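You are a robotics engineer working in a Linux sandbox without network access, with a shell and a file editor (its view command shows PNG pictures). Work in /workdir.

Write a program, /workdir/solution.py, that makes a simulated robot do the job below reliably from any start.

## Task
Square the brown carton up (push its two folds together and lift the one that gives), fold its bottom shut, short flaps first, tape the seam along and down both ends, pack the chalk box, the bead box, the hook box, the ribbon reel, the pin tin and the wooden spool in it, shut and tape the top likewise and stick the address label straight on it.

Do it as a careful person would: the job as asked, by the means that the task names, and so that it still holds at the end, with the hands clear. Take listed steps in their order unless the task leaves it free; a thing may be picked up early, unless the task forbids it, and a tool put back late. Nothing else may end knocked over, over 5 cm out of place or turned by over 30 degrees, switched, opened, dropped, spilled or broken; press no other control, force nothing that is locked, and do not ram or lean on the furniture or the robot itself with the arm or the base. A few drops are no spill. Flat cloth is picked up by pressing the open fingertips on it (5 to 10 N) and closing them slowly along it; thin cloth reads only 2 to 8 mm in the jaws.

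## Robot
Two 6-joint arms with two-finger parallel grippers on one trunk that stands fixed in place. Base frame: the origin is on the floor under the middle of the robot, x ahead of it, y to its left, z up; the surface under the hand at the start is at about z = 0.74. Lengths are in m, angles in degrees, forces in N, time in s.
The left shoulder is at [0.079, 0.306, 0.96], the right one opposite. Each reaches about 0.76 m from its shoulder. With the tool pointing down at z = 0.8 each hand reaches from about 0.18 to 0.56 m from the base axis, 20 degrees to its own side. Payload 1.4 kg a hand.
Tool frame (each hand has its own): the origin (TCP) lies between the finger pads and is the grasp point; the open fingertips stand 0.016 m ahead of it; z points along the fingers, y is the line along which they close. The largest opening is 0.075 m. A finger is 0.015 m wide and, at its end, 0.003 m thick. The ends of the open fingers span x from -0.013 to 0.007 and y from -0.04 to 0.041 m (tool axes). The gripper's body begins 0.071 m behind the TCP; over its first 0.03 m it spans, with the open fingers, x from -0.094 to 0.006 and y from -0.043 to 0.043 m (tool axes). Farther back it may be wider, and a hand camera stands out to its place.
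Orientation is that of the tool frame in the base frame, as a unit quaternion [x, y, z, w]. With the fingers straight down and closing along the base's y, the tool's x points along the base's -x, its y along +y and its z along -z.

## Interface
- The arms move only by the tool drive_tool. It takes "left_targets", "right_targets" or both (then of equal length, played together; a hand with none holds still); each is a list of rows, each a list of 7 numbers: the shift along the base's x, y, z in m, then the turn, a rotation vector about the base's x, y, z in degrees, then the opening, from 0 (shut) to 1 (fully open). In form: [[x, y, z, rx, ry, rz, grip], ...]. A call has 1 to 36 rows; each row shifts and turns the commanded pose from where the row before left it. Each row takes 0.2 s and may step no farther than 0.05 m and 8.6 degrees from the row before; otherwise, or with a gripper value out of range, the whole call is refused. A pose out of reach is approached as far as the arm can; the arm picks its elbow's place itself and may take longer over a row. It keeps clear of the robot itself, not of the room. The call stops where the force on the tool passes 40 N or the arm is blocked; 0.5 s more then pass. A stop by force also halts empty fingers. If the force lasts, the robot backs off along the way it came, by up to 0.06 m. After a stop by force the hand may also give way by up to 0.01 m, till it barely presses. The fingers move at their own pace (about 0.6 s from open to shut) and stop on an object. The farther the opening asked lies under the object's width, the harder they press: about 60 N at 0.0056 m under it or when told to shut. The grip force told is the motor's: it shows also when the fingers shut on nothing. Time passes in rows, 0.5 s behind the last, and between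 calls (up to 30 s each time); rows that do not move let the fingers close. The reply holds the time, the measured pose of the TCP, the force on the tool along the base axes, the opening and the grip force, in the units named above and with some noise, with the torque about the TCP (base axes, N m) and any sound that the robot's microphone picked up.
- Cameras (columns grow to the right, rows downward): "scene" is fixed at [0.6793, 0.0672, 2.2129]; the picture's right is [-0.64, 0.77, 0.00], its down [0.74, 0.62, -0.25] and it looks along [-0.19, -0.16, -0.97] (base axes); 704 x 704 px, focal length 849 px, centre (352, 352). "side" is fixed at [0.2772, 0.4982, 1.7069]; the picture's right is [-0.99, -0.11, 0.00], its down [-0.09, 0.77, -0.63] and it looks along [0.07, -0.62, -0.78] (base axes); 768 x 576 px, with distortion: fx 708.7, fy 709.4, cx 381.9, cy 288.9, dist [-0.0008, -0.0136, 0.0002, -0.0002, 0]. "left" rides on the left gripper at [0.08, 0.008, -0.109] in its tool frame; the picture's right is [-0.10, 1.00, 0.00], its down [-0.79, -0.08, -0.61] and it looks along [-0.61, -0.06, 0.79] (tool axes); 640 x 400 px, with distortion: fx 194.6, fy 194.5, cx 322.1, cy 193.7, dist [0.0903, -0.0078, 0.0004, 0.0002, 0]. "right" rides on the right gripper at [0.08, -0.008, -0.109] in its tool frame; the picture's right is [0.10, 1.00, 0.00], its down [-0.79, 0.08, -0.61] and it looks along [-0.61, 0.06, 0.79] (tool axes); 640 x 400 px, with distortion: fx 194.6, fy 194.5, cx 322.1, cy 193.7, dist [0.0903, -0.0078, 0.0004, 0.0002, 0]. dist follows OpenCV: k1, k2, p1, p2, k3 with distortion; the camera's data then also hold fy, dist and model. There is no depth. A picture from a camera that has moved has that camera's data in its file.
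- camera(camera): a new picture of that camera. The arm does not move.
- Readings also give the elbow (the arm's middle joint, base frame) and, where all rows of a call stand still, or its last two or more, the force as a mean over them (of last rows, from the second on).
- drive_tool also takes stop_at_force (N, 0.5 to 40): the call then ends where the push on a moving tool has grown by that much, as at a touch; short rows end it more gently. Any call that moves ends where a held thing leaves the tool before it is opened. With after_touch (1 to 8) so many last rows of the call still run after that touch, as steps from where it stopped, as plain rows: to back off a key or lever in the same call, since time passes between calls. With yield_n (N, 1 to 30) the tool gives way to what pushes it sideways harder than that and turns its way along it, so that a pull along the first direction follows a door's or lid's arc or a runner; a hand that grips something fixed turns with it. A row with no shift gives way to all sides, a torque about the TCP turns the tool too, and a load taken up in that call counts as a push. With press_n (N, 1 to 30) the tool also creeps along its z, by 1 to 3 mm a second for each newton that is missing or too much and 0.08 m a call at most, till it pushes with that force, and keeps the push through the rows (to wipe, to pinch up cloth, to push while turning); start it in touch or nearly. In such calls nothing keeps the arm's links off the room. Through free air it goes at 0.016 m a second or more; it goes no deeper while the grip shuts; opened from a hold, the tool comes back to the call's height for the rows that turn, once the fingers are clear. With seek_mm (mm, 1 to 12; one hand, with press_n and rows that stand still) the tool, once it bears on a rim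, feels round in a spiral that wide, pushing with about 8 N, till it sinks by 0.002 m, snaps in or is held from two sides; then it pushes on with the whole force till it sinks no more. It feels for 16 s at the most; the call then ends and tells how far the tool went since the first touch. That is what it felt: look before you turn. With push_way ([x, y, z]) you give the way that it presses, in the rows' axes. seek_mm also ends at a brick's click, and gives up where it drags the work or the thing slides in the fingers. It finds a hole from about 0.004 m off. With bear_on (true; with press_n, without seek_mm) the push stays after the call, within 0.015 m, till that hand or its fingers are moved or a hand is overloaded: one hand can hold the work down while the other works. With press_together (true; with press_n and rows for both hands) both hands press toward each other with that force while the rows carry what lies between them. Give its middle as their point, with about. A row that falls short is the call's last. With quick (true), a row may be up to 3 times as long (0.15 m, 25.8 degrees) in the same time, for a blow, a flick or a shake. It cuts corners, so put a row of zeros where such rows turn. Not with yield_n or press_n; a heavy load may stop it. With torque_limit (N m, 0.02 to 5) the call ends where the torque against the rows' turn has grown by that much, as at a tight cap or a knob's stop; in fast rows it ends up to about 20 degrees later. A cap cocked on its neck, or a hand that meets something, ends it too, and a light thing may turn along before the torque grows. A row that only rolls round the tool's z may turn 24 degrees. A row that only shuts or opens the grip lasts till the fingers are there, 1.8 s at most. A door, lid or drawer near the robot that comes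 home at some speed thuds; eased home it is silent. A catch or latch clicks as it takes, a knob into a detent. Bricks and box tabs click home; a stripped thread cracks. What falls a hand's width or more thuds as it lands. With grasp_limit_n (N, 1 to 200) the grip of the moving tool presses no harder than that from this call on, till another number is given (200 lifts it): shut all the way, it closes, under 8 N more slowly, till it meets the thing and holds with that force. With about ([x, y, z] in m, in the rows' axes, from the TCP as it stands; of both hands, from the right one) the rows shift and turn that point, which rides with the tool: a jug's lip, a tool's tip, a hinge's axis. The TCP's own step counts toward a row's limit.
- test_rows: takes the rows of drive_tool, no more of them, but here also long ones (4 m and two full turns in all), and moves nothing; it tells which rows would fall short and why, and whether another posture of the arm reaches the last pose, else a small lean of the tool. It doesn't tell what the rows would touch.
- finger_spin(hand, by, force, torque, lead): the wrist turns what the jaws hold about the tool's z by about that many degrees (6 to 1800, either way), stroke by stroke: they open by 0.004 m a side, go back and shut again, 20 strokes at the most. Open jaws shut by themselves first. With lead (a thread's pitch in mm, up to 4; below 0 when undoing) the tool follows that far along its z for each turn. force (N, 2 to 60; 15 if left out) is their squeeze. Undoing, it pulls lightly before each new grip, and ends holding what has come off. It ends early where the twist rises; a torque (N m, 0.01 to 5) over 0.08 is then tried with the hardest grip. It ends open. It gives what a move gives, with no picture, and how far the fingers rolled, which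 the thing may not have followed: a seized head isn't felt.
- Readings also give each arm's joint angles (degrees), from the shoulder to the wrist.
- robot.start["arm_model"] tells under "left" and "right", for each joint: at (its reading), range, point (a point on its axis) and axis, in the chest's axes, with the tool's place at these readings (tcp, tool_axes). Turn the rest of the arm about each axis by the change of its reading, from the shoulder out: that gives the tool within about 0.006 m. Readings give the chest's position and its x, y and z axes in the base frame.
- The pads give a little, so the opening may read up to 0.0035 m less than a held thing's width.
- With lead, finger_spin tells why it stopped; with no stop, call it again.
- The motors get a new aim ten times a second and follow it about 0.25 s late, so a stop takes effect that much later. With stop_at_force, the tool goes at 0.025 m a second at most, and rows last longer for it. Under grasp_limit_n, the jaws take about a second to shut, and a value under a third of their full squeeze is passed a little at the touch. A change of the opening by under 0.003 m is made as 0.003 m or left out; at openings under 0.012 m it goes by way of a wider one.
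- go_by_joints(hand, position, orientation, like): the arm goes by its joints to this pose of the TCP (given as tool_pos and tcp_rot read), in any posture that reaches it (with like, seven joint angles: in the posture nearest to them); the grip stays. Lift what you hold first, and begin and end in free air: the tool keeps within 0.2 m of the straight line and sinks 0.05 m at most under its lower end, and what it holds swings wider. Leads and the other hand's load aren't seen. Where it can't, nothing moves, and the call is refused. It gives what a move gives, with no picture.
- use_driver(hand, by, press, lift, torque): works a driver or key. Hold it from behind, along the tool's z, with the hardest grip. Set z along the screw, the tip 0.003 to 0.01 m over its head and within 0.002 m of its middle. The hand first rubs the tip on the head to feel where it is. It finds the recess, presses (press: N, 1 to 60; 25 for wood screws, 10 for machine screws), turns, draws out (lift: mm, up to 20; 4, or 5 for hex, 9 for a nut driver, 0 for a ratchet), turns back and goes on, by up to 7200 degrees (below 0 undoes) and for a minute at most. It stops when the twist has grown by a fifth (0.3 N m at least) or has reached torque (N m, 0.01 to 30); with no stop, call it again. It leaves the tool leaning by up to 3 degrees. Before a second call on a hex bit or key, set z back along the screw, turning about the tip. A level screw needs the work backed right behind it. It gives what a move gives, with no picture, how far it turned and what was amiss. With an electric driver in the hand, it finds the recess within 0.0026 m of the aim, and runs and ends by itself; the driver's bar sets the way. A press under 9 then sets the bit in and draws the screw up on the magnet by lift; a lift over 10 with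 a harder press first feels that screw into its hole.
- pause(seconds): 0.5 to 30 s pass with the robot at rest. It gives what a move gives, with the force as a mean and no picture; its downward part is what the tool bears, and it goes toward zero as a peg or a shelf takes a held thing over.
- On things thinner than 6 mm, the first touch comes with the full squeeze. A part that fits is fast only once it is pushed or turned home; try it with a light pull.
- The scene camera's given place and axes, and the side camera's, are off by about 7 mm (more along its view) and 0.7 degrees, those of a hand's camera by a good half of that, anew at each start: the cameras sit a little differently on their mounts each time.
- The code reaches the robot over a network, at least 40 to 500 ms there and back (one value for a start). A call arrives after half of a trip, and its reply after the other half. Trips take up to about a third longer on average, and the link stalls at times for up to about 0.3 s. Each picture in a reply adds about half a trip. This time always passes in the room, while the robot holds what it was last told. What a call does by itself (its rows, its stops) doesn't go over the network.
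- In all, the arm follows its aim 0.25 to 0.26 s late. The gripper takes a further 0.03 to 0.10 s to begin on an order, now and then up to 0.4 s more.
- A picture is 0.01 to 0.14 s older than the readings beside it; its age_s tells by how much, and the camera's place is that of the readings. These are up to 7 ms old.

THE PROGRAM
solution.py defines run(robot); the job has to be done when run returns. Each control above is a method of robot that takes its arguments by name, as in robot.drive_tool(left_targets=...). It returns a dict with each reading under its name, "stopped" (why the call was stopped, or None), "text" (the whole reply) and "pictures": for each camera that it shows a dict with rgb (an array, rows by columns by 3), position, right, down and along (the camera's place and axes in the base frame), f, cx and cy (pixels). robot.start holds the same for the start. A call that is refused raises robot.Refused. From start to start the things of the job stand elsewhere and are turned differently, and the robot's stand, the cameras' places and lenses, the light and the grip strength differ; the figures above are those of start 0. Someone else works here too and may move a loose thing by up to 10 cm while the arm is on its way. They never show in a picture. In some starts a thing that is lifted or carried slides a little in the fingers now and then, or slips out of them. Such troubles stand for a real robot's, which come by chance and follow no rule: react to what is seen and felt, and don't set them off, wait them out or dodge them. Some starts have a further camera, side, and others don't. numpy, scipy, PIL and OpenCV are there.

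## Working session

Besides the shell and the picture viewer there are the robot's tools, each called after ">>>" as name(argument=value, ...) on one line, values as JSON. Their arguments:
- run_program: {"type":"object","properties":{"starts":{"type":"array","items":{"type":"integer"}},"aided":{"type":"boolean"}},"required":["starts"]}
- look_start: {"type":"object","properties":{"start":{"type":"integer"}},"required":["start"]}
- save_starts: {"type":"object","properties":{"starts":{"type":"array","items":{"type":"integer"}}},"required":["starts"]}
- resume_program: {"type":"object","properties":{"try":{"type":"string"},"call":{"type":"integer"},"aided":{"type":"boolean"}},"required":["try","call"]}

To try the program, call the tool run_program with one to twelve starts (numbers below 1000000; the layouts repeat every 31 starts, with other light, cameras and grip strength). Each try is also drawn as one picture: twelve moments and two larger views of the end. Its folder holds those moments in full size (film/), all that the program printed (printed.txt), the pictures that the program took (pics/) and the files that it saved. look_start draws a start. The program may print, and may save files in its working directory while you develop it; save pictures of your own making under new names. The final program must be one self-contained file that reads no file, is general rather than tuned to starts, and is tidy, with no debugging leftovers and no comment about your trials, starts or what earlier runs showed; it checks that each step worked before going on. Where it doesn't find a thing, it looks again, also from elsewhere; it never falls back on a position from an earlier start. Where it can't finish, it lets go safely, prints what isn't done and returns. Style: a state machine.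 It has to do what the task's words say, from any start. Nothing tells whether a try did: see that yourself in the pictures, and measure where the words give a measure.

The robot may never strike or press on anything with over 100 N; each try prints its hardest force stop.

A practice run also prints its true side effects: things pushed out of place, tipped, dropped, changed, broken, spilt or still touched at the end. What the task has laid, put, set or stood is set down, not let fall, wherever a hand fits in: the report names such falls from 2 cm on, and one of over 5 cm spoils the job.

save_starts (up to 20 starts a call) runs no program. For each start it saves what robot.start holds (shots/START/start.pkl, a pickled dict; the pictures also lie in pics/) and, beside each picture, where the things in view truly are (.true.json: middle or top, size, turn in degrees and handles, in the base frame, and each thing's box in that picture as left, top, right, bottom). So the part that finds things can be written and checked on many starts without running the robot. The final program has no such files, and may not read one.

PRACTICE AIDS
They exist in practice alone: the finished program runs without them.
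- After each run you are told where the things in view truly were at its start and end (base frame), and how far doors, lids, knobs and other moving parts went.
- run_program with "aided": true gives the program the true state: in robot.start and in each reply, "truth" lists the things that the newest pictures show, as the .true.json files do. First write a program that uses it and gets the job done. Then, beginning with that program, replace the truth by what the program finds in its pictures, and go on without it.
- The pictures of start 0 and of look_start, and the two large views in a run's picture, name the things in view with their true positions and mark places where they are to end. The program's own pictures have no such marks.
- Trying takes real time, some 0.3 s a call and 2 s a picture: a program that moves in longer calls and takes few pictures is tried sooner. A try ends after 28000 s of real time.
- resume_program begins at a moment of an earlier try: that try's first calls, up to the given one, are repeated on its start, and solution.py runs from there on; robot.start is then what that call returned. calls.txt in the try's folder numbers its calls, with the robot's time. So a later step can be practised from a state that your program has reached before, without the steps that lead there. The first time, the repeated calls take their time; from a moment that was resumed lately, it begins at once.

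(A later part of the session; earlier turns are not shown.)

```bash
cd /workdir && cat src/kin.py src/body.py src/carton.py
```

```text
import copy
import itertools
import math
import numpy as np
import cv2
from scipy.spatial.transform import Rotation as Rot

TABLE = 0.74
UP = np.array([0.0, 0.0, 1.0])
HANDS = ('left', 'right')
SIDE = {'left': 1.0, 'right': -1.0}
Q_LOW = np.array([-148.0, -88.0, 2.0, -88.0, -88.0, -118.0])
Q_HIGH = np.array([148.0, 118.0, 175.0, 88.0, 88.0, 118.0])
UPPER, FORE, WRIST, HAND, CRANK = 0.264, (0.245, 0.06), 0.074, 0.1663, 0.044
TOOL_IN_WRIST = np.array([[0.0, 0.0, 1.0], [0.0, 1.0, 0.0], [-1.0, 0.0, 0.0]])


class Trouble(Exception):
    """A step did not go as it should."""


def vec(*a):
    return np.array(a, float)


def unit(v):
    v = np.asarray(v, float)
    return v / np.linalg.norm(v)


def cross(a, b):
    return np.array([a[1] * b[2] - a[2] * b[1], a[2] * b[0] - a[0] * b[2], a[0] * b[1] - a[1] * b[0]])


def cos_sin(a):
    return math.cos(math.radians(a)), math.sin(math.radians(a))


def heading(az, dip=0.0):
    """The direction with the given azimuth that points down by dip."""
    (c, s), (level, down) = cos_sin(az), cos_sin(dip)
    return np.array([c * level, s * level, -down])


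def azimuth(v):
    return math.degrees(math.atan2(v[1], v[0]))


def rx(a):
    c, s = cos_sin(a)
    return np.array([[1, 0, 0], [0, c, -s], [0, s, c]])


def ry(a):
    c, s = cos_sin(a)
    return np.array([[c, 0, s], [0, 1, 0], [-s, 0, c]])


def rz(a):
    c, s = cos_sin(a)
    return np.array([[c, -s, 0], [s, c, 0], [0, 0, 1]])


def spin(w):
    """The rotation for a rotation vector in degrees."""
    return cv2.Rodrigues(np.radians(np.asarray(w, float)))[0]


def turn(axis, angle):
    return spin(unit(axis) * angle)


def rotvec(R):
    w = vec(R[2, 1] - R[1, 2], R[0, 2] - R[2, 0], R[1, 0] - R[0, 1]) / 2
    s, c = math.sqrt(w @ w), (np.trace(R) - 1) / 2
    if c < -0.9:
        return np.degrees(Rot.from_matrix(R).as_rotvec())
    return w * math.degrees(math.atan2(s, c)) / max(s, 1e-12)


def wrap(a, period=360.0):
    return (a + period / 2) % period - period / 2


def frame(p=(0, 0, 0), R=None):
    T = np.eye(4)
    T[:3, 3] = p
    if R is not None:
        T[:3, :3] = R
    return T


def inv(T):
    return frame(-T[:3, :3].T @ T[:3, 3], T[:3, :3].T)


def apply(T, P):
    return np.asarray(P, float) @ T[:3, :3].T + T[:3, 3]


def shifted(T, d):
    return frame(T[:3, 3] + d, T[:3, :3])


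def backed(T, distance):
    return shifted(T, -distance * T[:3, 2])


def about(p, R):
    """The motion that turns by R about the point p."""
    return frame(p - R @ p, R)


def axes(z, y):
    """Tool orientation with its z along z and its y as near to y as may be."""
    z = unit(z)
    y = unit(np.asarray(y, float) - z * np.dot(y, z))
    return np.column_stack([cross(y, z), y, z])


def pointing(az, dip, roll=0.0):
    """Tool orientation that points along a heading; with no roll the fingers close level and the camera is below."""
    return rz(az) @ ry(90 + dip) @ rz(roll)


def blend(A, B, s):
    return frame(A[:3, 3] + s * (B[:3, 3] - A[:3, 3]), spin(s * rotvec(B[:3, :3] @ A[:3, :3].T)) @ A[:3, :3])


def gap(A, B):
    return np.linalg.norm(B[:3, 3] - A[:3, 3]), np.linalg.norm(rotvec(B[:3, :3] @ A[:3, :3].T))


def arm_base(hand):
    return vec(0.06, 0.3 * SIDE[hand], 0.96)


def joints_of(hand, angles):
    """The six joint angles, with the same senses for both arms, from a reading."""
    s = -SIDE[hand]
    a = angles
    return vec(s * a[0], a[1], a[3], a[4], -s * (a[5] - 90), s * a[6])


def chain(hand, q):
    """Frames of shoulder, elbow, wrist pitch, wrist yaw and tool."""
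    shoulder = frame(arm_base(hand), rz(q[0])) @ frame((0.02, 0, 0), ry(q[1]))
    elbow = shoulder @ frame((0, 0, UPPER), ry(q[2] - 90))
    pitch = elbow @ frame((FORE[0], 0, FORE[1]), ry(q[3]))
    yaw = pitch @ frame((WRIST, 0, 0), rz(q[4]))
    tool = yaw @ frame(R=rx(q[5])) @ frame((HAND, 0, -CRANK), TOOL_IN_WRIST)
    return shoulder, elbow, pitch, yaw, tool


def fk(hand, q):
    return chain(hand, q)[-1]


def ik(hand, T):
    """Joint angles for a tool pose (elbow up), or None beyond the arm's length."""
    R = T[:3, :3]
    w = T[:3, 3] - HAND * R[:, 2] - CRANK * R[:, 0] - arm_base(hand)
    q1 = math.degrees(math.atan2(w[1], w[0]))
    M = rz(-q1) @ R @ TOOL_IN_WRIST.T
    q5 = math.degrees(math.asin(max(-1.0, min(1.0, M[1, 0]))))
    pitch = math.atan2(-M[2, 0], M[0, 0])
    if pitch < -math.pi / 2:
        pitch += 2 * math.pi
    N = rz(-q5) @ ry(-math.degrees(pitch)) @ M
    q6 = math.degrees(math.atan2(N[2, 1], N[1, 1]))
    r = math.hypot(w[0], w[1]) - 0.02 - WRIST * math.cos(pitch)
    z = w[2] + WRIST * math.sin(pitch)
    fore = math.hypot(*FORE)
    c = (r * r + z * z - UPPER ** 2 - fore ** 2) / (2 * UPPER * fore)
    if abs(c) > 1:
        return None
    bend = math.acos(c)
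    q2 = math.degrees(math.atan2(r, z) - math.atan2(fore * math.sin(bend), UPPER + fore * c))
    q3 = math.degrees(bend + math.atan2(FORE[1], FORE[0]))
    return vec(q1, q2, q3, math.degrees(pitch) - q2 - q3 + 90, q5, q6)


def reach(hand, T):
    q = ik(hand, T)
    if q is None:
        raise Trouble('a pose is out of the reach of the %s arm' % hand)
    return q


def spare(q):
    """Degrees that the joints have to spare; negative where a pose is out of reach."""
    if q is None:
        return -90.0
    return float(min((q - Q_LOW).min(), (Q_HIGH - q).min(), q[2] - 26.0))


def joint_axes(hand, q):
    """A point on the axis of each joint, and the axes."""
    shoulder, elbow, pitch, yaw, _ = chain(hand, q)
    points = [arm_base(hand)] + [T[:3, 3] for T in (shoulder, elbow, pitch, yaw, yaw)]
    return np.array(points), np.array([UP, shoulder[:3, 1], elbow[:3, 1], pitch[:3, 1], yaw[:3, 2], yaw[:3, 0]])


GIVE_READ = 1 / vec(4.5, 4.5, 4.5, 0.28, 0.28, 0.21)
GIVE_UNREAD = vec(0.05, 0.05, 0.08, 0.5, 1.35, 0.3)


def loaded(hand, T, pushes, give=GIVE_READ + GIVE_UNREAD):
    """The command under which the soft joints hold the tool at T while it pushes with (force, point) pairs."""
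    q = reach(hand, T)
    points, ways = joint_axes(hand, q)
    return fk(hand, q + give * sum((np.cross(p - points, f) * ways).sum(axis=1) for f, p in pushes))


def TRACE(*a):
    print('   ', *[np.round(x, 4) if isinstance(x, (float, np.ndarray)) else x for x in a])
from kin import *


# ---------------------------------------------------------------- room and clearances

class Block:
    """A box in the room, given by the frame of its middle and its half sizes. Fingers may touch it if it is work."""

    def __init__(self, T, half, work=False):
        self.T, self.half, self.work = T, np.asarray(half, float), work
        self.rows = np.column_stack([T[:3, :3].T, -T[:3, 3] @ T[:3, :3], self.half])


def distances(P, blocks):
    """How far each point is from the nearest block; negative inside of one."""
    if not blocks:
        return np.ones(len(P))
    rows = np.array([b.rows for b in blocks])
    d = np.abs(rows[:, :, :3] @ P.T + rows[:, :, 3:4]) - rows[:, :, 4:]
    return (np.sqrt((np.maximum(d, 0) ** 2).sum(axis=1)) + np.minimum(d.max(axis=1), 0)).min(axis=0)


def standing(p, yaw, size):
    """A box of the given size that stands on the table at p."""
    return Block(frame((p[0], p[1], TABLE + size[2] / 2), rz(yaw)), np.asarray(size) / 2)


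PLATFORM = Block(frame((-0.1, 0, 0.8)), (0.255, 0.47, 0.115))
FINGER = np.array([[0.0, 0.0015, 0.012, 0.004], [-0.002, 0.002, 0.0, 0.005], [-0.004, 0.003, -0.016, 0.007],
                   [-0.004, 0.006, -0.036, 0.009], [-0.026, 0.005, -0.04, 0.009], [-0.007, 0.011, -0.06, 0.013],
                   [-0.034, 0.011, -0.06, 0.013], [-0.062, 0.008, -0.066, 0.011], [-0.087, 0.004, -0.073, 0.01]])
PALM = np.array([[x, y, -0.089, 0.021] for x in (-0.013, -0.044, -0.075) for y in (-0.025, 0.025)]
                + [[-0.044, 0, -0.118, 0.032], [-0.044, 0, -0.15, 0.033], [0.0, 0, -0.108, 0.01],
                   [0.03, 0, -0.113, 0.01], [0.055, 0, -0.118, 0.01], [0.089, 0, -0.126, 0.028]])
FINGERS = np.array([row * (1, s, 1, 1) for row in FINGER for s in (1, -1)])
TIP, TOUCHING, OPEN = vec(0, 0, 0.016), 12, 0.075


def tipped(p, R):
    """The tool pose that has the fingertips at p."""
    return frame(p - R @ TIP, R)


def hand_balls(opening):
    """Balls (x, y, z, radius) that fill the hand; the first TOUCHING of them are the fingers."""
    return np.vstack([FINGERS + np.sign(FINGERS) * (0, opening / 2, 0, 0), PALM])


def arm_balls(hand, q, shape):
    """Balls of the hand's shape and of the arm's links in the base frame."""
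    shoulder, elbow, pitch, yaw, tool = chain(hand, q)
    s, e, p = shoulder[:3, 3], elbow[:3, 3], pitch[:3, 3]
    bend = apply(elbow, (0.04, 0, FORE[1]))
    links = [(*yaw[:3, 3], 0.036), (*apply(yaw, (0, 0, 0.058)), 0.038), (*p, 0.043)]
    links += [(*(p + (bend - p) * t), r) for t, r in ((0.25, 0.042), (0.5, 0.044), (0.75, 0.058), (1.0, 0.07))]
    links += [(*e, 0.052)] + [(*(s + (e - s) * t), 0.04) for t in (0.75, 0.5, 0.25)] + [(*s, 0.058)]
    return np.vstack([np.column_stack([apply(tool, shape[:, :3]), shape[:, 3]]), links])


def room_gap(balls, blocks):
    """The least distance between the balls and the table or any of the blocks."""
    P, r = balls[:, :3], balls[:, 3]
    return (np.minimum(P[:, 2] - TABLE, distances(P, blocks)) - r).min()


def self_gap(balls):
    """The least distance between an arm's outer part and the platform or its own upper arm."""
    outer, upper = balls[:-9], balls[-3:]
    return min((distances(outer[:, :3], [PLATFORM]) - outer[:, 3]).min(), arms_gap(outer, upper))


def arms_gap(a, b):
    d = np.linalg.norm(a[:, None, :3] - b[None, :, :3], axis=2)
    return (d - a[:, None, 3] - b[None, :, 3]).min()


def comfort(poses, opening=0.0, blocks=(), load=np.zeros((0, 4))):
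    """How well poses of one or both hands can be taken: the least of the spare joint angles (degrees) and the gaps (mm).

    The fingers may touch the table and the work. The load is the right hand's."""
    joints = {hand: ik(hand, T) for hand, T in poses.items()}
    least = min(spare(q) for q in joints.values())
    if least < 0:
        return least - 30
    shape = hand_balls(opening)
    arms = [arm_balls(hand, q, shape if hand == 'left' else np.vstack([shape, load])) for hand, q in joints.items()]
    gaps = [min(self_gap(balls) - 0.008, room_gap(balls[TOUCHING:], blocks)) for balls in arms]
    fingers = np.vstack([balls[:TOUCHING] for balls in arms])
    gaps.append(2 * (distances(fingers[:, :3], [b for b in blocks if not b.work]) - fingers[:, 3]).min())
    if len(arms) == 2:
        gaps.append(arms_gap(*arms) - 0.018)
    return min(least, 1000 * min(gaps))


def best(options, margins, enough=15.0):
    """The option whose least margin is largest, with that margin; or the first one whose margins are all enough."""
    top = (-math.inf, None)
    for option in options:
        least = math.inf
        for margin in margins(option):
            least = min(least, margin)
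            if least <= top[0]:
                break
        else:
            top = (least, option)
            if least >= enough:
                break
    return top


def variants(*choices):
    """All combinations of the choices, those made of early ones first."""
    ranks = sorted(itertools.product(*[range(len(c)) for c in choices]), key=sum)
    return [tuple(c[i] for c, i in zip(choices, rank)) for rank in ranks]
from body import *


# ---------------------------------------------------------------- the carton's shape

LENGTH, WIDTH, BOARD, FLAP, SLOT = 0.22, 0.15, 0.0035, 0.075, 0.003
SIDES = 'LRNF'
RIM = {'L': 0.0475, 'R': 0.0475, 'N': 0.051, 'F': 0.051}
SPAN = {'L': WIDTH / 2, 'R': WIDTH / 2, 'N': LENGTH / 2, 'F': LENGTH / 2}
SHELL = np.array([(x, y, z) for x in np.linspace(-1, 1, 9) for y in np.linspace(-1, 1, 7) for z in (0, 0.15, 0.4, 1)
                  if max(abs(x), abs(y)) == 1])


class Carton:
    """Pose and shape of the carton.

    Its frame sits in the middle of the near long wall: x runs along that wall to the right, y across
    to the far wall and z toward the end that is worked on. The sides are Left, Right, Near and Far.
    A flap's angle is 0 in line with its wall and 90 when shut. Sealed: the other end is shut."""

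    def __init__(self, T, skew, flaps=None, sealed=False):
        self.T, self.skew, self.sealed = T, skew, sealed
        self.flaps = dict.fromkeys(SIDES, 0.0) | (flaps or {})
        self.e, self.f, self.w = T[:3, :3].T
        self.g = T[:3, :3] @ heading(skew)
        self.middle = T[:3, 3] + WIDTH / 2 * self.g
        self.yaw = azimuth(self.e)
        self.top = self.middle + (RIM['N'] + BOARD) * self.w

    def but(self, T=None, skew=None, **flaps):
        return Carton(self.T if T is None else T, self.skew if skew is None else skew, self.flaps | flaps, self.sealed)

    def nudged(self, d):
        """The carton after a shift (3), a turn about its middle (3) and changes of skew (1) and flaps (4)."""
        T = shifted(about(self.middle, spin(d[3:6])) @ self.T, d[:3])
        return self.but(T, self.skew + d[6], **{k: self.flaps[k] + x for k, x in zip(SIDES, d[7:])})

    def hinge(self, k):
        """The middle of a flap's crease, the inward normal of its wall and the crease's direction."""
        if k in 'LR':
            s = 1 if k == 'R' else -1
            return self.middle + s * LENGTH / 2 * self.e + RIM[k] * self.w, s * cross(self.w, self.g), self.g
        s = 1 if k == 'F' else -1
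        return self.middle + s * WIDTH / 2 * self.g + RIM[k] * self.w, -s * self.f, self.e

    def blocks(self, without=''):
        """The boards: for each side its flap at the working end, its wall and its other flap."""
        out = []
        for k in SIDES:
            p, n, t = self.hinge(k)
            for i, (root, way, angle, size) in enumerate([
                    (p, self.w, self.flaps[k], FLAP), (p, -self.w, 0, 2 * RIM[k]),
                    (p - 2 * RIM[k] * self.w, -self.w, 90 * self.sealed, FLAP)]):
                c, s = cos_sin(angle)
                along, outward = c * way + s * n, s * way - c * n
                T = frame(root + size / 2 * along + BOARD / 2 * outward, np.column_stack([t, along, outward]))
                if i or k not in without:
                    out.append(Block(T, (SPAN[k] - (SLOT if i != 1 else 0), size / 2, BOARD / 2), True))
        return out

    def points(self):
        """Points all round the walls and the straight flaps."""
        along, across, up = SHELL.T
        low, high = RIM['N'] + (BOARD if self.sealed else FLAP), RIM['N'] + FLAP
        return (self.middle + np.outer(along * (LENGTH / 2 + BOARD), self.e) + np.outer(across * (WIDTH / 2 + BOARD), self.g)
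                + np.outer(up * (low + high) - low, self.w))

    def solid(self):
        """One block round the squared carton without the flaps of its working end."""
        open_end = 0 if self.sealed else FLAP / 2
        half = vec(LENGTH / 2, WIDTH / 2, RIM['N'] + open_end) + BOARD
        return Block(frame(self.middle - open_end * self.w, self.T[:3, :3]), half, True)
```

```bash
cd /workdir && cat src/plan.py
```

```text
from room import *


# ---------------------------------------------------------------- poses for the work on the carton

def lying_flat(middle, yaw):
    e = heading(yaw)
    return Carton(frame(vec(*middle[:2], TABLE + BOARD) - WIDTH / 2 * e, np.column_stack([e, UP, cross(e, UP)])), 2)


def upright(middle, yaw, sealed, **flaps):
    z = TABLE + RIM['N'] + (BOARD if sealed else FLAP)
    return Carton(frame(vec(*middle[:2], z) - WIDTH / 2 * heading(yaw + 90), rz(yaw)), 90, flaps, sealed)


def near_foot(C):
    return vec(*(C.T[:3, 3] - BOARD * C.f)[:2], TABLE)


def tilted(C, angle):
    """A standing carton, tipped toward the robot over its near lower edge."""
    return C.but(about(near_foot(C), turn(C.e, angle)) @ C.T)


def rolled_up(C):
    """The standing carton that would become this lying one if it were tipped over."""
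    standing_here = upright(C.middle, C.yaw, C.sealed).but(skew=C.skew)
    return standing_here.but(shifted(standing_here.T, (C.T - tilted(standing_here, 90).T)[:3, 3] * (1, 1, 0)))


def free_room(C, room, blocks):
    """How many millimetres the carton stays clear of the blocks and of the table's front edge."""
    P = C.points()
    return 1000 * min(distances(P, blocks).min() - 0.008, room.inland(P) - 0.005)


def pin_pose(C, R, along):
    return tipped(C.T[:3, 3] + along * C.e + (RIM['L'] + FLAP) * C.w, R)


def fold_pose(C, R, depth, angle):
    return tipped(C.T[:3, 3] + LENGTH / 2 * C.e + depth * C.w + WIDTH * C.but(skew=angle).g, R)


def plan_squaring(C, blocks):
    """How the left hand pins the lower layer and how the right one lifts the right fold."""
    pins = [(axes(-UP - ahead * C.w + aside * C.e, -C.w), along)
            for ahead, aside, along in variants((0.72, 0.58, 0.45), (0.3, 0.6, 0.9), (0.02, -0.01, -0.04))]
    lifters = [(pointing(C.yaw + 180 + az, dip, roll), depth)
               for az, dip, roll, depth in variants((-10, -35, 15), (63, 55, 72), (90, -90), (0.035, -0.02))]
    margin, lifter = best(lifters, lambda o: (comfort({'right': fold_pose(C, *o, a)}, 0, blocks) for a in (2, 90, 135)))
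    if margin < 0:
        return margin, None
    shapes = {a: blocks + C.but(skew=a).blocks() for a in (135, 2, 90, 60)}

    def margins(option):
        for a in shapes:
            yield comfort({'left': pin_pose(C, *option), 'right': fold_pose(C, *lifter, a)}, 0, shapes[a])

    margin, pin = best(pins, margins, 12)
    return margin, (pin, lifter)


def folds(C, depth, out=0.011):
    """Points beside the flat carton's two folds, one for each hand."""
    left = C.T[:3, 3] - (LENGTH / 2 + out) * C.e + depth * C.w
    return {'left': left, 'right': left + (LENGTH + WIDTH + 2 * out) * C.e}


def plan_clamp(stations, yaw, dips, blocks):
    """How the hands point while their shut fingertips hold the carton between them, at pairs of points."""
    plans = {}
    for hand in HANDS:
        def margins(R):
            for points in stations:
                yield comfort({h: tipped(points[h], r) for h, r in (plans | {hand: R}).items()}, 0, blocks)

        s = SIDE[hand]
        options = variants((10, 30, -10, 45), dips, (-90, -45, 0, 45, 90))
        margin, plans[hand] = best((pointing(yaw + 90 - s * (90 - swing), dip, s * roll) for swing, dip, roll in options), margins)
    return margin, plans


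def plan_slide(C, goal, blocks):
    def plan(depth):
        return plan_clamp([folds(C, depth), folds(goal, depth)], (C.yaw + goal.yaw) / 2, (55, 65, 45, 75, 35), blocks)

    margin, depth = best((0, 0.04, -0.04, 0.08, -0.08), lambda d: [plan(d)[0]], 10)
    return margin, (plan(depth)[1], depth)


def squaring_margins(C, room, blocks):
    yield 1000 * min(distances(C.but(skew=a).points(), blocks).min() for a in (135, 2)) + 3
    yield 1000 * room.inland(pin_pose(C, np.eye(3), 0)[:3, 3]) - 30
    yield plan_squaring(C, blocks)[0]


def squaring_place(C, room, blocks):
    """The nearest place where the flat carton can be squared up."""
    middle = C.T[:3, 3] + WIDTH / 2 * C.e
    yaws = sorted([C.yaw, -110, -102, -94, -86], key=lambda yaw: abs(yaw - C.yaw))
    margin, spot = best(places(*middle[:2], yaws), lambda spot: squaring_margins(lying_flat(*spot), room, blocks), 10)
    return margin, lying_flat(*spot)


def on_far_flap(C, dip, roll, above=0.0):
    """The hand with its jaws round the edge of the far flap, or with their middle that much above it."""
    R = pointing(C.yaw + 90, dip, roll)
    edge = C.hinge('F')[0] + FLAP * turn(C.e, C.flaps['F']) @ C.w + BOARD / 2 * C.f
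    return frame(edge + 0.011 * R[:, 2] + above * cross(C.e, R[:, 2]), R)


def raising(lying, end, dip, roll, height):
    """Carton and hand on the way from lying to standing. The upper flap first rests on the lower jaw and is then held."""
    start, steps = rolled_up(lying), []
    for share, tilt, lift, above in ((0, 90, 0, 0.008), (0, 78, 0, 0.015), (0, 62, 0, 0.008), (0.15, 50, 0.7 * height, 0),
                                     (0.6, 38, height, 0), (1, 26, height, 0), (1, 14, 0.002, 0), (1, 7, 0, 0)):
        C = tilted(start.but(blend(start.T, end.T, share)), tilt)
        C = C.but(shifted(C.T, lift * UP), F=lying.flaps['F'])
        steps.append((C, on_far_flap(C, float(np.clip(94 - tilt, dip, 82)), roll, above)))
    return steps


def plan_raising(lying, end, blocks):
    def margins(option):
        steps = raising(lying, end, *option)
        yield comfort({'right': backed(steps[0][1], 0.035)}, 0.04, blocks) + 4
        for C, T in steps[::-1]:
            yield comfort({'right': T}, 0, blocks)
        for C, T in steps[3:-1]:
            yield 1000 * distances(C.points(), blocks).min()

    return best(variants((30, 37, 44), (-90, 90), (0.02, 0.06)), margins, 8)


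def bent(C, k, T, angle):
    """Where a hand that holds a flap comes to be when the flap is bent inward by an angle."""
    p, n, _ = C.hinge(k)
    return about(p, turn(cross(UP, n), angle)) @ T


BEND, PRESS, SQUEEZE, DEPTH = {'L': 48, 'R': 48, 'N': 88, 'F': 88}, 128, 156, 0.034


def flap_hold(C, k, hand, lean, along, s):
    """The hand on an upright flap: from above on a short one, from the side on a long one."""
    p, n, t = C.hinge(k)
    if k in 'LR':
        return frame(p + 0.063 * UP - BOARD / 2 * n + along * t, axes(turn(n, lean) @ -UP, s * n))
    return frame(p + 0.06 * UP - BOARD / 2 * n - along * SIDE[hand] * t, axes(heading(azimuth(SIDE[hand] * t), lean), s * n))


def plan_bend(C, k, blocks, goal=None):
    """A hand and its hold on a flap, with which it can draw the carton to the goal and bend the flap."""
    goal = goal or C
    here, there = (blocks + c.blocks(without=k) for c in (C, goal))
    if k in 'LR':
        holds = variants(HANDS[::-1], (0, 15, -15, 30, -30, 45, -45), (0, -0.025, 0.025), (1, -1))
    else:
        holds = [(hand, *hold) for hand in HANDS for hold in variants((20, 10, 30, 0, 40), [0.098], (1, -1))]

    def margins(hold):
        first, last, left = (bent(c, k, flap_hold(c, k, *hold), a) for c, a in ((C, C.flaps[k]), (goal, BEND[k]), (goal, 0.55 * BEND[k])))
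        for pose, around in ((last, there), (backed(first, 0.045), here), (first, here), (backed(left, 0.04), there)):
            yield comfort({hold[0]: pose}, 0.03, around)

    return best(holds, margins)


def pressing(C, hand, option, angle):
    """The pose with the fingertips on a short flap at an angle, the point that they touch and the way that they push."""
    swing, dip, roll = option
    p, n, _ = C.hinge('L' if hand == 'left' else 'R')
    c, s = cos_sin(angle)
    point, push = p + 0.06 * (c * UP + s * n), c * n - s * UP
    R = pointing(azimuth(n) + SIDE[hand] * swing, dip - 10 * ramp(-angle, -PRESS, -85), SIDE[hand] * roll)
    return tipped(point - (BOARD + 0.003) * push, R), point, push


def plan_press(C, blocks):
    """For each hand, how it points while it presses its short flap down."""
    shapes = {a: blocks + C.but(L=a, R=a).blocks() for a in (PRESS, 30, 90)}
    options = variants((0, 15, 30, -15, 45), (55, 62, 70), (0, 20, -20, 40, -40))
    plans = {}
    for hand in HANDS:
        def margins(option):
            for a in shapes:
                yield comfort({h: pressing(C, h, o, a)[0] for h, o in (plans | {hand: option}).items()}, 0, shapes[a])

        margin, plans[hand] = best(options, margins)
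    return margin, plans


def astride(C, k, option, opening, depth):
    """The hand with one jaw on the outside of an end wall and its fingertips at a depth under the crease."""
    _, dip, along, roll = option
    p, n, t = C.hinge(k)
    return tipped(p + (opening / 2 - BOARD) * n + along * t - depth * UP, pointing(azimuth(t), dip, roll))


def plan_squeeze(C, k, blocks):
    around = blocks + C.but(L=90, R=90).blocks(without=k)

    def margins(option):
        for opening, depth in ((0.06, -0.05), (0.056, DEPTH), (0.024, DEPTH)):
            yield comfort({option[0]: astride(C, k, option, opening, depth)}, opening, around)

    return best(variants(HANDS[::-1], (84, 78, 90, 96), (-0.03, -0.045, -0.015), [0]), margins, 6)


# ---------------------------------------------------------------- poses for the work with the tape gun

ROLLER, ROLLER_RADIUS, GUN_MIDDLE, GUN_WEIGHT = vec(0.232, -0.035, 0), 0.014, vec(0.112, 0.01, 0), 3.7
GUN_BALLS = np.array([[u, v, 0, r] for u, v, r in [
    (-0.04, 0, 0.022), (-0.015, 0, 0.022), (0.01, 0, 0.022), (0.06, 0.005, 0.028), (0.1, 0.025, 0.035),
    (0.127, 0.05, 0.035), (0.127, 0, 0.035), (0.152, 0.025, 0.035), (0.19, -0.015, 0.03), (0.228, -0.03, 0.03)]])
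PLAIN_HOLD = frame((0.05, 0, 0), pointing(0, 70))
WORK_HOLD = frame((0.04, 0, 0), pointing(0, 65, 180))
END = LENGTH / 2 + BOARD


def gun_load(hold):
    return np.column_stack([apply(inv(hold), GUN_BALLS[:, :3]), GUN_BALLS[:, 3]])


def lying_gun(place, yaw):
    return frame((*place[:2], TABLE + 0.029), rz(yaw))


def gun_margins(G, hold, blocks):
    for T in (G @ hold, backed(G @ hold, 0.08)):
        yield comfort({'right': T}, 0.05, blocks)


def gun_rest(home, room, blocks):
    """Where the gun can lie near its home so that it can be taken with either hold."""
    def margins(spot):
        G = lying_gun(*spot)
        P = apply(G, GUN_BALLS[:, :3])
        yield 1000 * min((distances(P, blocks) - GUN_BALLS[:, 3]).min() - 0.01, room.inland(P) - 0.01)
        for hold in (WORK_HOLD, PLAIN_HOLD):
            yield from gun_margins(G, hold, blocks)

    margin, spot = best(places(home.place[0] - 0.02, home.place[1] + 0.02, (30, 38, 46, 54, 62, 70)), margins, 10)
    return margin, lying_gun(*spot)


def working_gun(C, along, up, slope):
    """The gun with its roller over the seam and its handle rising toward the left at a slope."""
    c, s = cos_sin(slope)
    u, v = c * C.e - s * UP, s * C.e + c * UP
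    return frame(C.top + along * C.e + up * UP, np.column_stack([u, v, cross(u, v)])) @ frame(-ROLLER)


PALM_SIDE = vec(-0.044, 0.043, -0.075)


def paddle_pose(C, option):
    swing, dip = option
    return frame(C.top - 0.05 * C.e, pointing(C.yaw + swing, dip, -90)) @ frame(-PALM_SIDE)


def steady_pose(C, option):
    swing, dip, roll = option
    return tipped(C.top - 0.075 * C.e + 0.058 * C.f, pointing(C.yaw + swing, dip, roll))


def plan_holder(C, blocks, pose, options, gun_places):
    """How the left hand holds the carton down while the gun works at some places."""
    guns = [working_gun(C, *place) @ WORK_HOLD for place in gun_places]
    load, around = gun_load(WORK_HOLD)[:-2], blocks + [C.solid()]

    def margins(option):
        T = shifted(pose(C, option), 0.02 * UP)
        yield comfort({'left': T}, 0, around)
        for gun in guns:
            yield comfort({'left': T, 'right': gun}, 0, blocks, load)

    return best(options, margins)


def plan_paddle(C, blocks):
    return plan_holder(C, blocks, paddle_pose, variants((0, -8, 8), (10, 14)), [(0.16, -0.06, 88), (0.06, 0.014, 88)])


def plan_steady(C, blocks):
    return plan_holder(C, blocks, steady_pose, variants((-48, -38, -58), (18, 26), (-30, -50, -10)),
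                       [(-0.13, -0.055, 38), (-0.15, -0.055, 55), (-0.11, 0.014, 45), (-0.04, 0.014, 60)])


# ---------------------------------------------------------------- places for the carton

def places(x, y, yaws):
    """Places round a preferred one, the nearest first."""
    steps = np.arange(-7, 8) * 0.02
    grid = sorted(itertools.product(steps, steps, range(len(yaws))), key=lambda p: math.hypot(p[0], p[1], 0.025 * p[2]))
    return [((x + dx, y + dy), yaws[i]) for dx, dy, i in grid]


def best_place(spots, sealed, margins, room, blocks, enough=11.0):
    def all_margins(spot):
        C = upright(*spot, sealed)
        yield free_room(C, room, blocks)
        yield from margins(C, blocks)

    margin, spot = best(spots, all_margins, enough)
    return margin, upright(*spot, sealed)


def short_flap_margins(C, blocks):
    for hand in HANDS:
        yield max(spare(ik(hand, pressing(C, hand, (swing, 55, 0), PRESS)[0])) for swing in (0, 30))
    yield plan_press(C, blocks)[0]
    for k in 'LR':
        yield plan_squeeze(C, k, blocks)[0] + 5
        yield plan_bend(C, k, blocks)[0]


def sealing_margins(C, blocks):
    for place in ((0.16, -0.06, 88), (-0.13, -0.055, 38)):
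        yield comfort({'right': working_gun(C, *place) @ WORK_HOLD}, 0.02, blocks, gun_load(WORK_HOLD)[:-1])
    yield comfort({'left': paddle_pose(C, (0, 10))}, 0, blocks)
    for k in 'FN':
        yield plan_bend(C.but(L=85, R=85, N=40 * (k == 'F')), k, blocks)[0] + 2
    yield plan_paddle(C, blocks)[0]
    yield plan_steady(C, blocks)[0]


FOLDING_SPOTS = places(0.42, -0.17, (-78, -86, -70))
SEALING_SPOTS = places(0.48, -0.2, (-48, -54, -42, -60, -36))
```

```bash
cd /workdir && cat src/motion.py src/eyes.py src/job1.py
```

```text
from plan import *


# ---------------------------------------------------------------- moving the arms

PARK = {'left': vec(25, -12, 95, 70, 0, 0), 'right': vec(5, -25, 85, 70, 0, 0)}
NO_LOAD = np.zeros((0, 4))


def between(A, B, step=0.03, turn_step=7.0):
    """Poses on the straight way from A to B, without A."""
    d, a = gap(A, B)
    n = max(1, math.ceil(max(d / step, a / turn_step) - 1e-6))
    return [blend(A, B, (i + 1) / n) for i in range(n)]


def by_joints(hand, qa, qb, step=0.036, turn_step=7.5):
    """Poses on the way from one set of joint angles to another, without the first."""
    n = max(1, int(np.abs(qb - qa).max() / turn_step))
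    while True:
        poses = [fk(hand, qa + (qb - qa) * i / n) for i in range(n + 1)]
        steps = np.array([gap(a, b) for a, b in zip(poses, poses[1:])]).max(axis=0)
        over = max(steps[0] / step, steps[1] / turn_step)
        if over <= 1:
            return poses[1:]
        n = max(n + 1, int(n * over))


def other(hand):
    return HANDS[1 - HANDS.index(hand)]


class Arms:
    """Drives the two arms. Poses are true ones unless they are called read; cmd is what a hand was last told."""

    def __init__(self, robot):
        self.robot = robot
        self.last = robot.pause(seconds=0.5)
        self.sent = {h: self.read(h) for h in HANDS}
        self.opening = {h: min(OPEN, self.width(h)) for h in HANDS}
        self.load = dict.fromkeys(HANDS, NO_LOAD)
        self.weight = dict.fromkeys(HANDS, (0.0, TIP))
        self.sounds = []
        self.rng = np.random.default_rng(1)
        self.true_up({h: Truing(h) for h in HANDS})

    def true_up(self, truing):
        self.truing = truing
        self.cmd = {h: truing[h].true(self.sent[h]) for h in HANDS}

    def read(self, hand):
        return frame(self.last[hand + '_tool_pos'], Rot.from_quat(self.last[hand + '_tcp_rot']).as_matrix())

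    def bearing(self, hand, T):
        weight, point = self.weight[hand]
        return [(weight * UP, apply(T, point))]

    def pose(self, hand, pushes=()):
        T = self.truing[hand].true(self.read(hand))
        return loaded(hand, T, [*pushes, *self.bearing(hand, T)], -GIVE_UNREAD)

    def aim(self, hand, T):
        return self.truing[hand].read(loaded(hand, T, self.bearing(hand, T)))

    def tip(self, hand, pushes=()):
        return apply(self.pose(hand, pushes), TIP)

    def width(self, hand):
        return self.last[hand + '_grip_width']

    def force(self, hand):
        return np.array(self.last[hand + '_force'], float)

    def joints(self, hand):
        return reach(hand, self.pose(hand))

    def shape(self, hand):
        return np.vstack([hand_balls(max(self.opening[hand], self.width(hand))), self.load[hand]])

    def balls(self, hand):
        return arm_balls(hand, self.joints(hand), self.shape(hand))

    def play(self, paths, openings=None, **options):
        """Runs through the poses of one or both hands. Returns why it stopped early, or None."""
        self.opening.update(openings or {})
        aims = [{h: self.sent[h] for h in paths}]
        for i in range(max(len(p) for p in paths.values())):
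            was, goal = aims[-1], {h: self.aim(h, p[min(i, len(p) - 1)]) for h, p in paths.items()}
            n = int(np.max([vec(*gap(was[h], goal[h])) / (0.049, 8.5) for h in paths])) + 1
            aims += [{h: blend(was[h], goal[h], (k + 1) / n) for h in paths} for k in range(n)]
        for i in range(0, len(aims) - 1, 36):
            part = aims[i:i + 37]
            rows = {h + '_targets': [[*map(float, (b[h] - a[h])[:3, 3]), *map(float, rotvec(b[h][:3, :3] @ a[h][:3, :3].T)),
                                      float(np.clip(self.opening[h] / OPEN, 0, 1))] for a, b in zip(part, part[1:])]
                    for h in paths}
            self.last = self.robot.drive_tool(**rows, **options)
            lines = self.last['text'].split('\n')
            self.sounds += [s.strip() for line in lines if line.startswith('heard:') for s in line[6:].split(',')]
            stop = self.last['stopped'] or next((line for line in lines if 'out of reach' in line), None)
            if stop:
                self.sent.update({h: self.read(h) for h in paths})
                self.cmd.update({h: self.pose(h) for h in paths})
                return stop
            self.sent.update(part[-1])
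        self.cmd.update({h: p[-1] for h, p in paths.items()})
        return None

    def run(self, paths, openings=None, **options):
        stop = self.play(paths, openings, **options)
        if stop:
            raise Trouble(stop)

    def line(self, hand, *poses, step=0.02, opening=None, **options):
        path = [self.cmd[hand]]
        for T in poses:
            path += between(path[-1], T, step)
        self.run({hand: path[1:]}, None if opening is None else {hand: opening}, **options)

    def both(self, *pairs, step=0.02):
        """Moves the two hands together through pairs of poses."""
        paths = {h: [self.cmd[h]] for h in HANDS}
        for pair in pairs:
            n = max(len(between(paths[h][-1], pair[h], step)) for h in HANDS)
            for h in HANDS:
                paths[h] += [blend(paths[h][-1], pair[h], (i + 1) / n) for i in range(n)]
        self.run({h: p[1:] for h, p in paths.items()})

    def shift(self, hand, d, **options):
        self.line(hand, shifted(self.cmd[hand], d), **options)

    def grip(self, hand, opening, **options):
        self.run({hand: [self.cmd[hand]]}, {hand: opening}, **options)

    def settle(self, hand, T, within=0.0015):
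        """Makes up for the friction of the joints till the fingertips are where T has them."""
        for _ in range(2):
            miss = apply(T, TIP) - self.tip(hand)
            if np.abs(miss).max() > within:
                self.shift(hand, 0.7 * miss, step=0.004)

    def feel(self, hand, d, force=4.0):
        """Moves by d till something is touched, and tells where the fingertips then are."""
        stop = self.play({hand: between(self.cmd[hand], shifted(self.cmd[hand], d), 0.002)}, stop_at_force=force)
        if not stop or 'out of reach' in stop:
            raise Trouble(stop or 'the %s hand found nothing to touch' % hand)
        return self.tip(hand)

    def route(self, hand, goal, blocks):
        """Joint angles on a clear way to the goal."""
        start, shape, beside = self.joints(hand), self.shape(hand), self.balls(other(hand))

        def room(q):
            balls = arm_balls(hand, q, shape)
            return min(room_gap(balls, blocks), self_gap(balls), arms_gap(balls, beside) - 0.015)

        ends = [(q, room(q)) for q in (start, goal)]
        weights = vec(1, 1, 0.8, 0.5, 0.4, 0.25)

        def far(a, b):
            return np.linalg.norm((a - b) * weights)

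        def clear(a, b):
            n = int(far(a, b) / 2.0) + 1
            for i in sorted(range(1, n + 1), key=lambda k: -(k & -k)):
                q = a + (b - a) * i / n
                if room(q) < min([0.035] + [min(g, 0.035) - 0.004 + 0.001 * far(q, e) for e, g in ends]):
                    return False
            return True

        if clear(start, goal):
            return [start, goal]
        low, high = Q_LOW + 8, Q_HIGH - 8
        low[2] = 48
        trees = [[(start, None)], [(goal, None)]]

        def trace(tree, i):
            return [] if i is None else trace(tree, tree[i][1]) + [tree[i][0]]

        for k in range(1500):
            tree, opposite = trees[k % 2], trees[1 - k % 2]
            i = self.rng.integers(len(tree)) if k > 60 else 0
            q = tree[i][0] + self.rng.normal(size=6) * vec(12, 10, 14, 16, 18, 25) * self.rng.uniform(0.3, 1.6)
            q = np.clip(q + vec(0, -9, -3, 0, 0, 0), low, high)
            if not clear(tree[i][0], q):
                continue
            tree.append((q, i))
            for j in np.argsort([far(q, node[0]) for node in opposite])[:2]:
                if clear(q, opposite[j][0]):
                    way = trace(tree, len(tree) - 1) + trace(opposite, j)[::-1]
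                    way = way[::-1] if k % 2 else way
                    short = [way.pop(0)]
                    while way:
                        m = next((m for m in range(len(way) - 1, 0, -1) if clear(short[-1], way[m])), 0)
                        short.append(way[m])
                        way = way[m + 1:]
                    return short
        raise Trouble('no clear way for the %s arm' % hand)

    def travel(self, hand, T, blocks, opening=None, step=0.036):
        """Takes a hand to T through free air."""
        if opening is not None:
            self.opening[hand] = opening
        way = self.route(hand, reach(hand, T), blocks)
        self.run({hand: [P for a, b in zip(way, way[1:]) for P in by_joints(hand, a, b, step, 7.5 * step / 0.036)]})

    def park(self, hand, blocks):
        if np.abs(self.joints(hand) - PARK[hand]).max() > 6:
            self.travel(hand, fk(hand, PARK[hand]), blocks)
from motion import *


# ---------------------------------------------------------------- looking

EYE = vec(0.08, 0, -0.109)


def looking(target, az, dip, distance, roll):
    """A tool pose from which the hand's camera sees a point clear of the fingers."""
    R = pointing(az, dip, roll) @ ry(14)
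    return frame(target - distance * heading(az, dip) - R @ EYE, R)


def vantages(hand, target, distances=(0.38, 0.32, 0.45)):
    """Poses for looking at a point, the handiest first."""
    az, s = azimuth(target - arm_base(hand)), SIDE[hand]
    options = variants((20, 45, 0, 70, -25), (45, 32, 60, 75), distances, (0, 45, -45, 90, -90))
    return (looking(target, az - s * swing, dip, distance, s * roll) for swing, dip, distance, roll in options)


class Eyes:
    """Takes pictures and places them in the true frame."""

    def __init__(self, robot, arms):
        self.robot, self.arms = robot, arms
        self.mount, self.scene_move, self.scene_eye, self.doubt = {}, np.eye(4), None, 6.0

    def look(self, camera):
        view = View(self.robot.camera(camera=camera)['pictures'][camera])
        view.camera, view.given = camera, view.T
        view.reads, view.shapes = ({h: get(h) for h in HANDS} for get in (self.arms.read, self.arms.shape))
        if camera in HANDS:
            self.mount.setdefault(camera, inv(view.reads[camera]) @ view.T)
            view.reads[camera] = view.T @ inv(self.mount[camera])
            view.shapes[camera] = hand_balls(self.arms.width(camera))[:-4]
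        return self.place(view)

    def place(self, view):
        tools = {h: self.arms.truing[h].true(view.reads[h]) for h in HANDS}
        view.hidden = np.vstack([arm_balls(h, reach(h, tools[h]), view.shapes[h]) for h in HANDS])
        if view.camera in HANDS:
            view.tool = tools[view.camera]
            view.T = view.tool @ self.arms.truing[view.camera].mount @ self.mount[view.camera]
            view.pivot, view.spread = view.tool[:3, 3], self.doubt * vec(0.003, 0.003, 0.003, 0.6, 0.6, 0.6)
        else:
            view.T = self.scene_move @ view.given
            view.pivot, view.spread = vec(0.45, -0.2, TABLE), vec(0.002, 0.002, 0.004, 0.3, 0.3, 0.25)
            self.scene_eye = view.T[:3, 3]
        return view

    def unblocked(self, hand, T, target, radius):
        """By how many millimetres an arm in this pose keeps out of the scene camera's view of a ball."""
        balls = arm_balls(hand, reach(hand, T), hand_balls(0))
        return 1000 * (np.linalg.norm(np.cross(balls[:, :3] - target, unit(self.scene_eye - target)), axis=1) - balls[:, 3] - radius).min()

    def watch(self, hand, target, radius, blocks, skip=0, **options):
        """Takes a hand to where both it and the scene camera see a ball; skip leaves out the handiest poses."""
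        beside = self.arms.balls(other(hand))

        def margins(T):
            yield comfort({hand: T}, 0.03, blocks)
            balls = arm_balls(hand, reach(hand, T), hand_balls(0.03))
            yield 1000 * min(room_gap(balls, blocks) - 0.025, arms_gap(balls, beside) - 0.05)
            yield 12 + 0.05 * self.unblocked(hand, T, target, radius)

        poses = (T for T in itertools.islice(vantages(hand, target, **options), skip, None) if spare(ik(hand, T)) > 0)
        margin, T = best(poses, margins, 12)
        if margin < 2:
            return False
        d, a = gap(T, self.arms.cmd[hand])
        if d > 0.03 or a > 6:
            self.arms.travel(hand, T, blocks)
        return True


def roughly(view, C):
    """The carton moved and turned on the table to where the view is brownest."""
    grid = np.array([(x, y, 0) for x in (-0.9, 0, 0.9) for y in (-0.8, 0.8)])
    P = np.vstack([apply(b.T, grid * b.half) for b in C.blocks()])
    shifts = np.array([(x, y, 0) for x in np.arange(-12, 13) * 0.0125 for y in np.arange(-12, 13) * 0.0125])
    brown, found = view.brown(), []
    for yaw in range(-40, 41, 8):
        M = about(C.middle, rz(yaw))
        Q = apply(M, P) + shifts[:, None]
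        score = np.where(view.shows(Q.reshape(-1, 3)).reshape(Q.shape[:2]), view.read(brown, view.pixels(Q)), 0.6).mean(axis=1)
        score -= 0.1 * np.linalg.norm(shifts, axis=1) + 0.0003 * abs(yaw)
        found.append((score.max(), shifted(M, shifts[score.argmax()])))
    return C.but(max(found, key=lambda f: f[0])[1] @ C.T)
from eyes import *


# ---------------------------------------------------------------- keeping track of things

SURE = {'flat carton': 0.35, 'rod block': 0.45, 'sheet': 0.55, 'label': 0.72, 'tape gun': 0.8}


def loose(place=0.008, yaw=3.0, skew=0.0, short=0.0, long=0.0, tilt=0.0):
    """How far the carton's pose and shape may be from what is thought."""
    return vec(place, place, 0.002 * tilt, tilt, tilt, yaw, skew, short, short, long, long) + 1e-6


class Bench:
    """What the robot knows of the bench and the carton, and how it finds that out."""

    def __init__(self, robot):
        self.arms = Arms(robot)
        self.eyes = Eyes(robot, self.arms)
        self.room = Room()
        self.carton = self.hold = None

    def around(self, *without):
        """All that a travelling arm has to keep clear of."""
        return self.room.blocks(*without) + (self.carton.blocks() if self.carton else [])

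    def park(self, hands=HANDS):
        for hand in sorted(hands, key=lambda h: -self.arms.pose(h)[2, 3]):
            self.arms.park(hand, self.around())

    def go(self, hand, T, opening=None, blocks=None, **options):
        """Takes a hand to T; the other one, if it is idle and in the way, makes room."""
        goal = arm_balls(hand, reach(hand, T), self.arms.shape(hand))
        if arms_gap(goal, self.arms.balls(other(hand))) < 0.1:
            self.park([other(hand)])
        self.arms.travel(hand, T, self.around() if blocks is None else blocks, opening, **options)

    def go_both(self, poses, opening):
        goal = arm_balls('left', reach('left', poses['left']), hand_balls(opening))
        for hand in HANDS if arms_gap(goal, self.arms.balls('right')) > 0.04 else HANDS[::-1]:
            self.arms.travel(hand, poses[hand], self.around(), opening)

    def region(self, name):
        """Where a thing is looked for: middle, reach, yaw, its swing, and the places that others take up."""
        room = self.room
        if name == 'flat carton':
            return vec(0.47, -0.22, TABLE), (0.28, 0.35), -88, 48
        if room.bench is None:
            ahead = {'rod block': (0.06, 0.5, 0), 'tape gun': (-0.07, -0.34, 0)}[name]
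            return self.carton.middle + ahead, 0.2, 5, 25
        yaw = azimuth(room.bench[:3, 0])
        if name == 'tape gun' and name in room.seen:
            return room.seen[name].place, 0.15, room.seen[name].yaw, 60
        if name in Room.LANDMARKS:
            T = room.bench @ Room.LANDMARKS[name]
            return T[:3, 3], 0.13, azimuth(T[:3, 0]), 25
        if name == 'sheet':
            return apply(room.bench, (0.43, 0.48, 0)), 0.13, yaw, 25
        if name == 'label':
            return apply(room.bench, (0.37, 0.82, 0)), 0.2, yaw - 90, 55
        taken = [standing(apply(room.bench, (*p, 0)), yaw, (1, 1, 0.2)) for p in ((-0.5, 0.8), (0.4, 1.45))]
        taken += [Block(b.T, b.half + 0.012) for n in room.seen if n not in (name, 'rod block') for b in room.shapes(n)]
        taken += [Block(shifted(b.T, lift * UP), b.half + 0.008) for b in self.carton.blocks() for lift in (0.015, 0.035)]
        return apply(room.bench, (0.23, 0.74, 0)), 0.29, 0, 180, taken

    def views_of(self, target, reach):
        """One view after another of a patch of the table: the scene camera's, then the hands' from several sides."""
        yield self.eyes.look('scene')
        hands = sorted(HANDS, key=lambda h: np.linalg.norm(target - arm_base(h)))
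        for i, (x, y) in enumerate(((0, 0), (-0.5, 0), (0.5, 0), (0, -0.5), (0, 0.5))):
            hand = hands[i == 3]
            if self.eyes.watch(hand, target + np.max(reach) * vec(x, y, 0), 0.15, self.around(), 25 * i, distances=(0.3, 0.36, 0.43)):
                yield self.eyes.look(hand)
                yield self.eyes.look('scene')

    def find(self, name, views=()):
        """Looks for a thing, first in the given views and then in new ones."""
        region = self.region(name)
        for view in itertools.chain(views, self.views_of(*region[:2])):
            sighting = search(view, name, *region)
            if sighting.score > SURE.get(name, 0.6):
                return sighting
        raise Trouble('the %s was not found' % name)

    def note(self, name, views=()):
        self.room.seen[name] = self.find(name, views)

    def approach(self, hand, name, hover, opening):
        """Takes a hand over a thing and looks again from there, following the thing if it has been moved."""
        for _ in range(4):
            was = self.room.seen[name]
            self.go(hand, hover(was), opening)
            seen = search(self.eyes.look(hand), name, was.place, 0.02, was.yaw, 15)
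            if seen.score > SURE.get(name, 0.6) and np.linalg.norm(seen.place - was.place) < 0.015:
                self.room.seen[name] = seen
                return seen
            self.park()
            self.note(name)
        raise Trouble('the %s is not where it was seen' % name)

    def true_up(self, scene):
        """Views the flat carton from many poses to learn how the arms and cameras truly lie. Returns the views."""
        arms, C, sightings, views = self.arms, self.carton, [], []
        blocks = [Block(b.T, b.half + 0.025) for b in self.around()] + [standing((0.6, 0), 0, (0.85, 2, 0.1))]
        for hand in HANDS:
            poses = [T for T in vantages(hand, C.middle, (0.29, 0.38)) if spare(ik(hand, T)) > 10
                     and comfort({hand: T}, 0, blocks) > 10 and T[2, 3] > TABLE + 0.14]
            joints = np.array([ik(hand, T) for T in poses]) * vec(2, 2, 2, 1, 1, 0.7)
            picked = [0]
            while len(picked) < 5:
                picked.append(int(np.linalg.norm(joints[:, None] - joints[picked], axis=2).min(axis=1).argmax()))
            for i in sorted(picked[1:], key=lambda k: joints[k, 5]) + [0]:
                arms.travel(hand, poses[i], blocks, 0)
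                view = self.eyes.look(hand)
                fit = Fit(C, loose(0, 0), [view])
                views.append(view)
                if fit.found > 80 and fit.support > 0.5:
                    sightings.append((hand, view.reads[hand], fit.moves[0] @ view.tool @ arms.truing[hand].mount,
                                      fit.P[-6:, -6:] * np.outer(view.spread, view.spread)))
            arms.park(hand, blocks)
        again = Fit(C, loose(0.006, 1.5), [self.eyes.look('scene')])
        if again.support < 0.5 or np.linalg.norm(again.shape.middle - C.middle) > 0.004:
            raise Trouble('the carton moved while it was measured')
        truing, slide, misses = calibrate(sightings, C.middle)
        if min(sum(s[0] == h and m < 60 for s, m in zip(sightings, misses)) for h in HANDS) < 3:
            raise Trouble('the views of the carton do not agree')
        arms.true_up(truing)
        self.carton, self.eyes.doubt = C.but(slide @ C.T), 1.0
        scene.pivot, scene.spread = scene.T[:3, 3], vec(0.007, 0.007, 0.012, 0.7, 0.7, 0.7)
        self.eyes.scene_move = Fit(self.carton, loose(0, 0), [scene]).moves[0] @ self.eyes.scene_move
        return [self.eyes.place(view) for view in [scene] + views]

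    def locate(self, spread, watchers=HANDS, cameras=()):
        """Fits the carton to the pictures of the scene camera, of some hands that go to look and of other cameras."""
        watchers = [h for h in watchers if self.eyes.watch(h, self.carton.middle, 0.16, self.around())]
        views = [self.eyes.look(camera) for camera in ('scene', *watchers, *cameras)]
        fit = Fit(self.carton, spread, views)
        if fit.support < 0.6:
            wider = Fit(roughly(views[0], self.carton), np.maximum(2 * spread, loose(0.015, 6)), views)
            fit = max(fit, wider, key=lambda f: f.found)
        if fit.support < 0.4:
            raise Trouble('the carton does not look as it should')
        self.carton = fit.shape
        return self.carton
```

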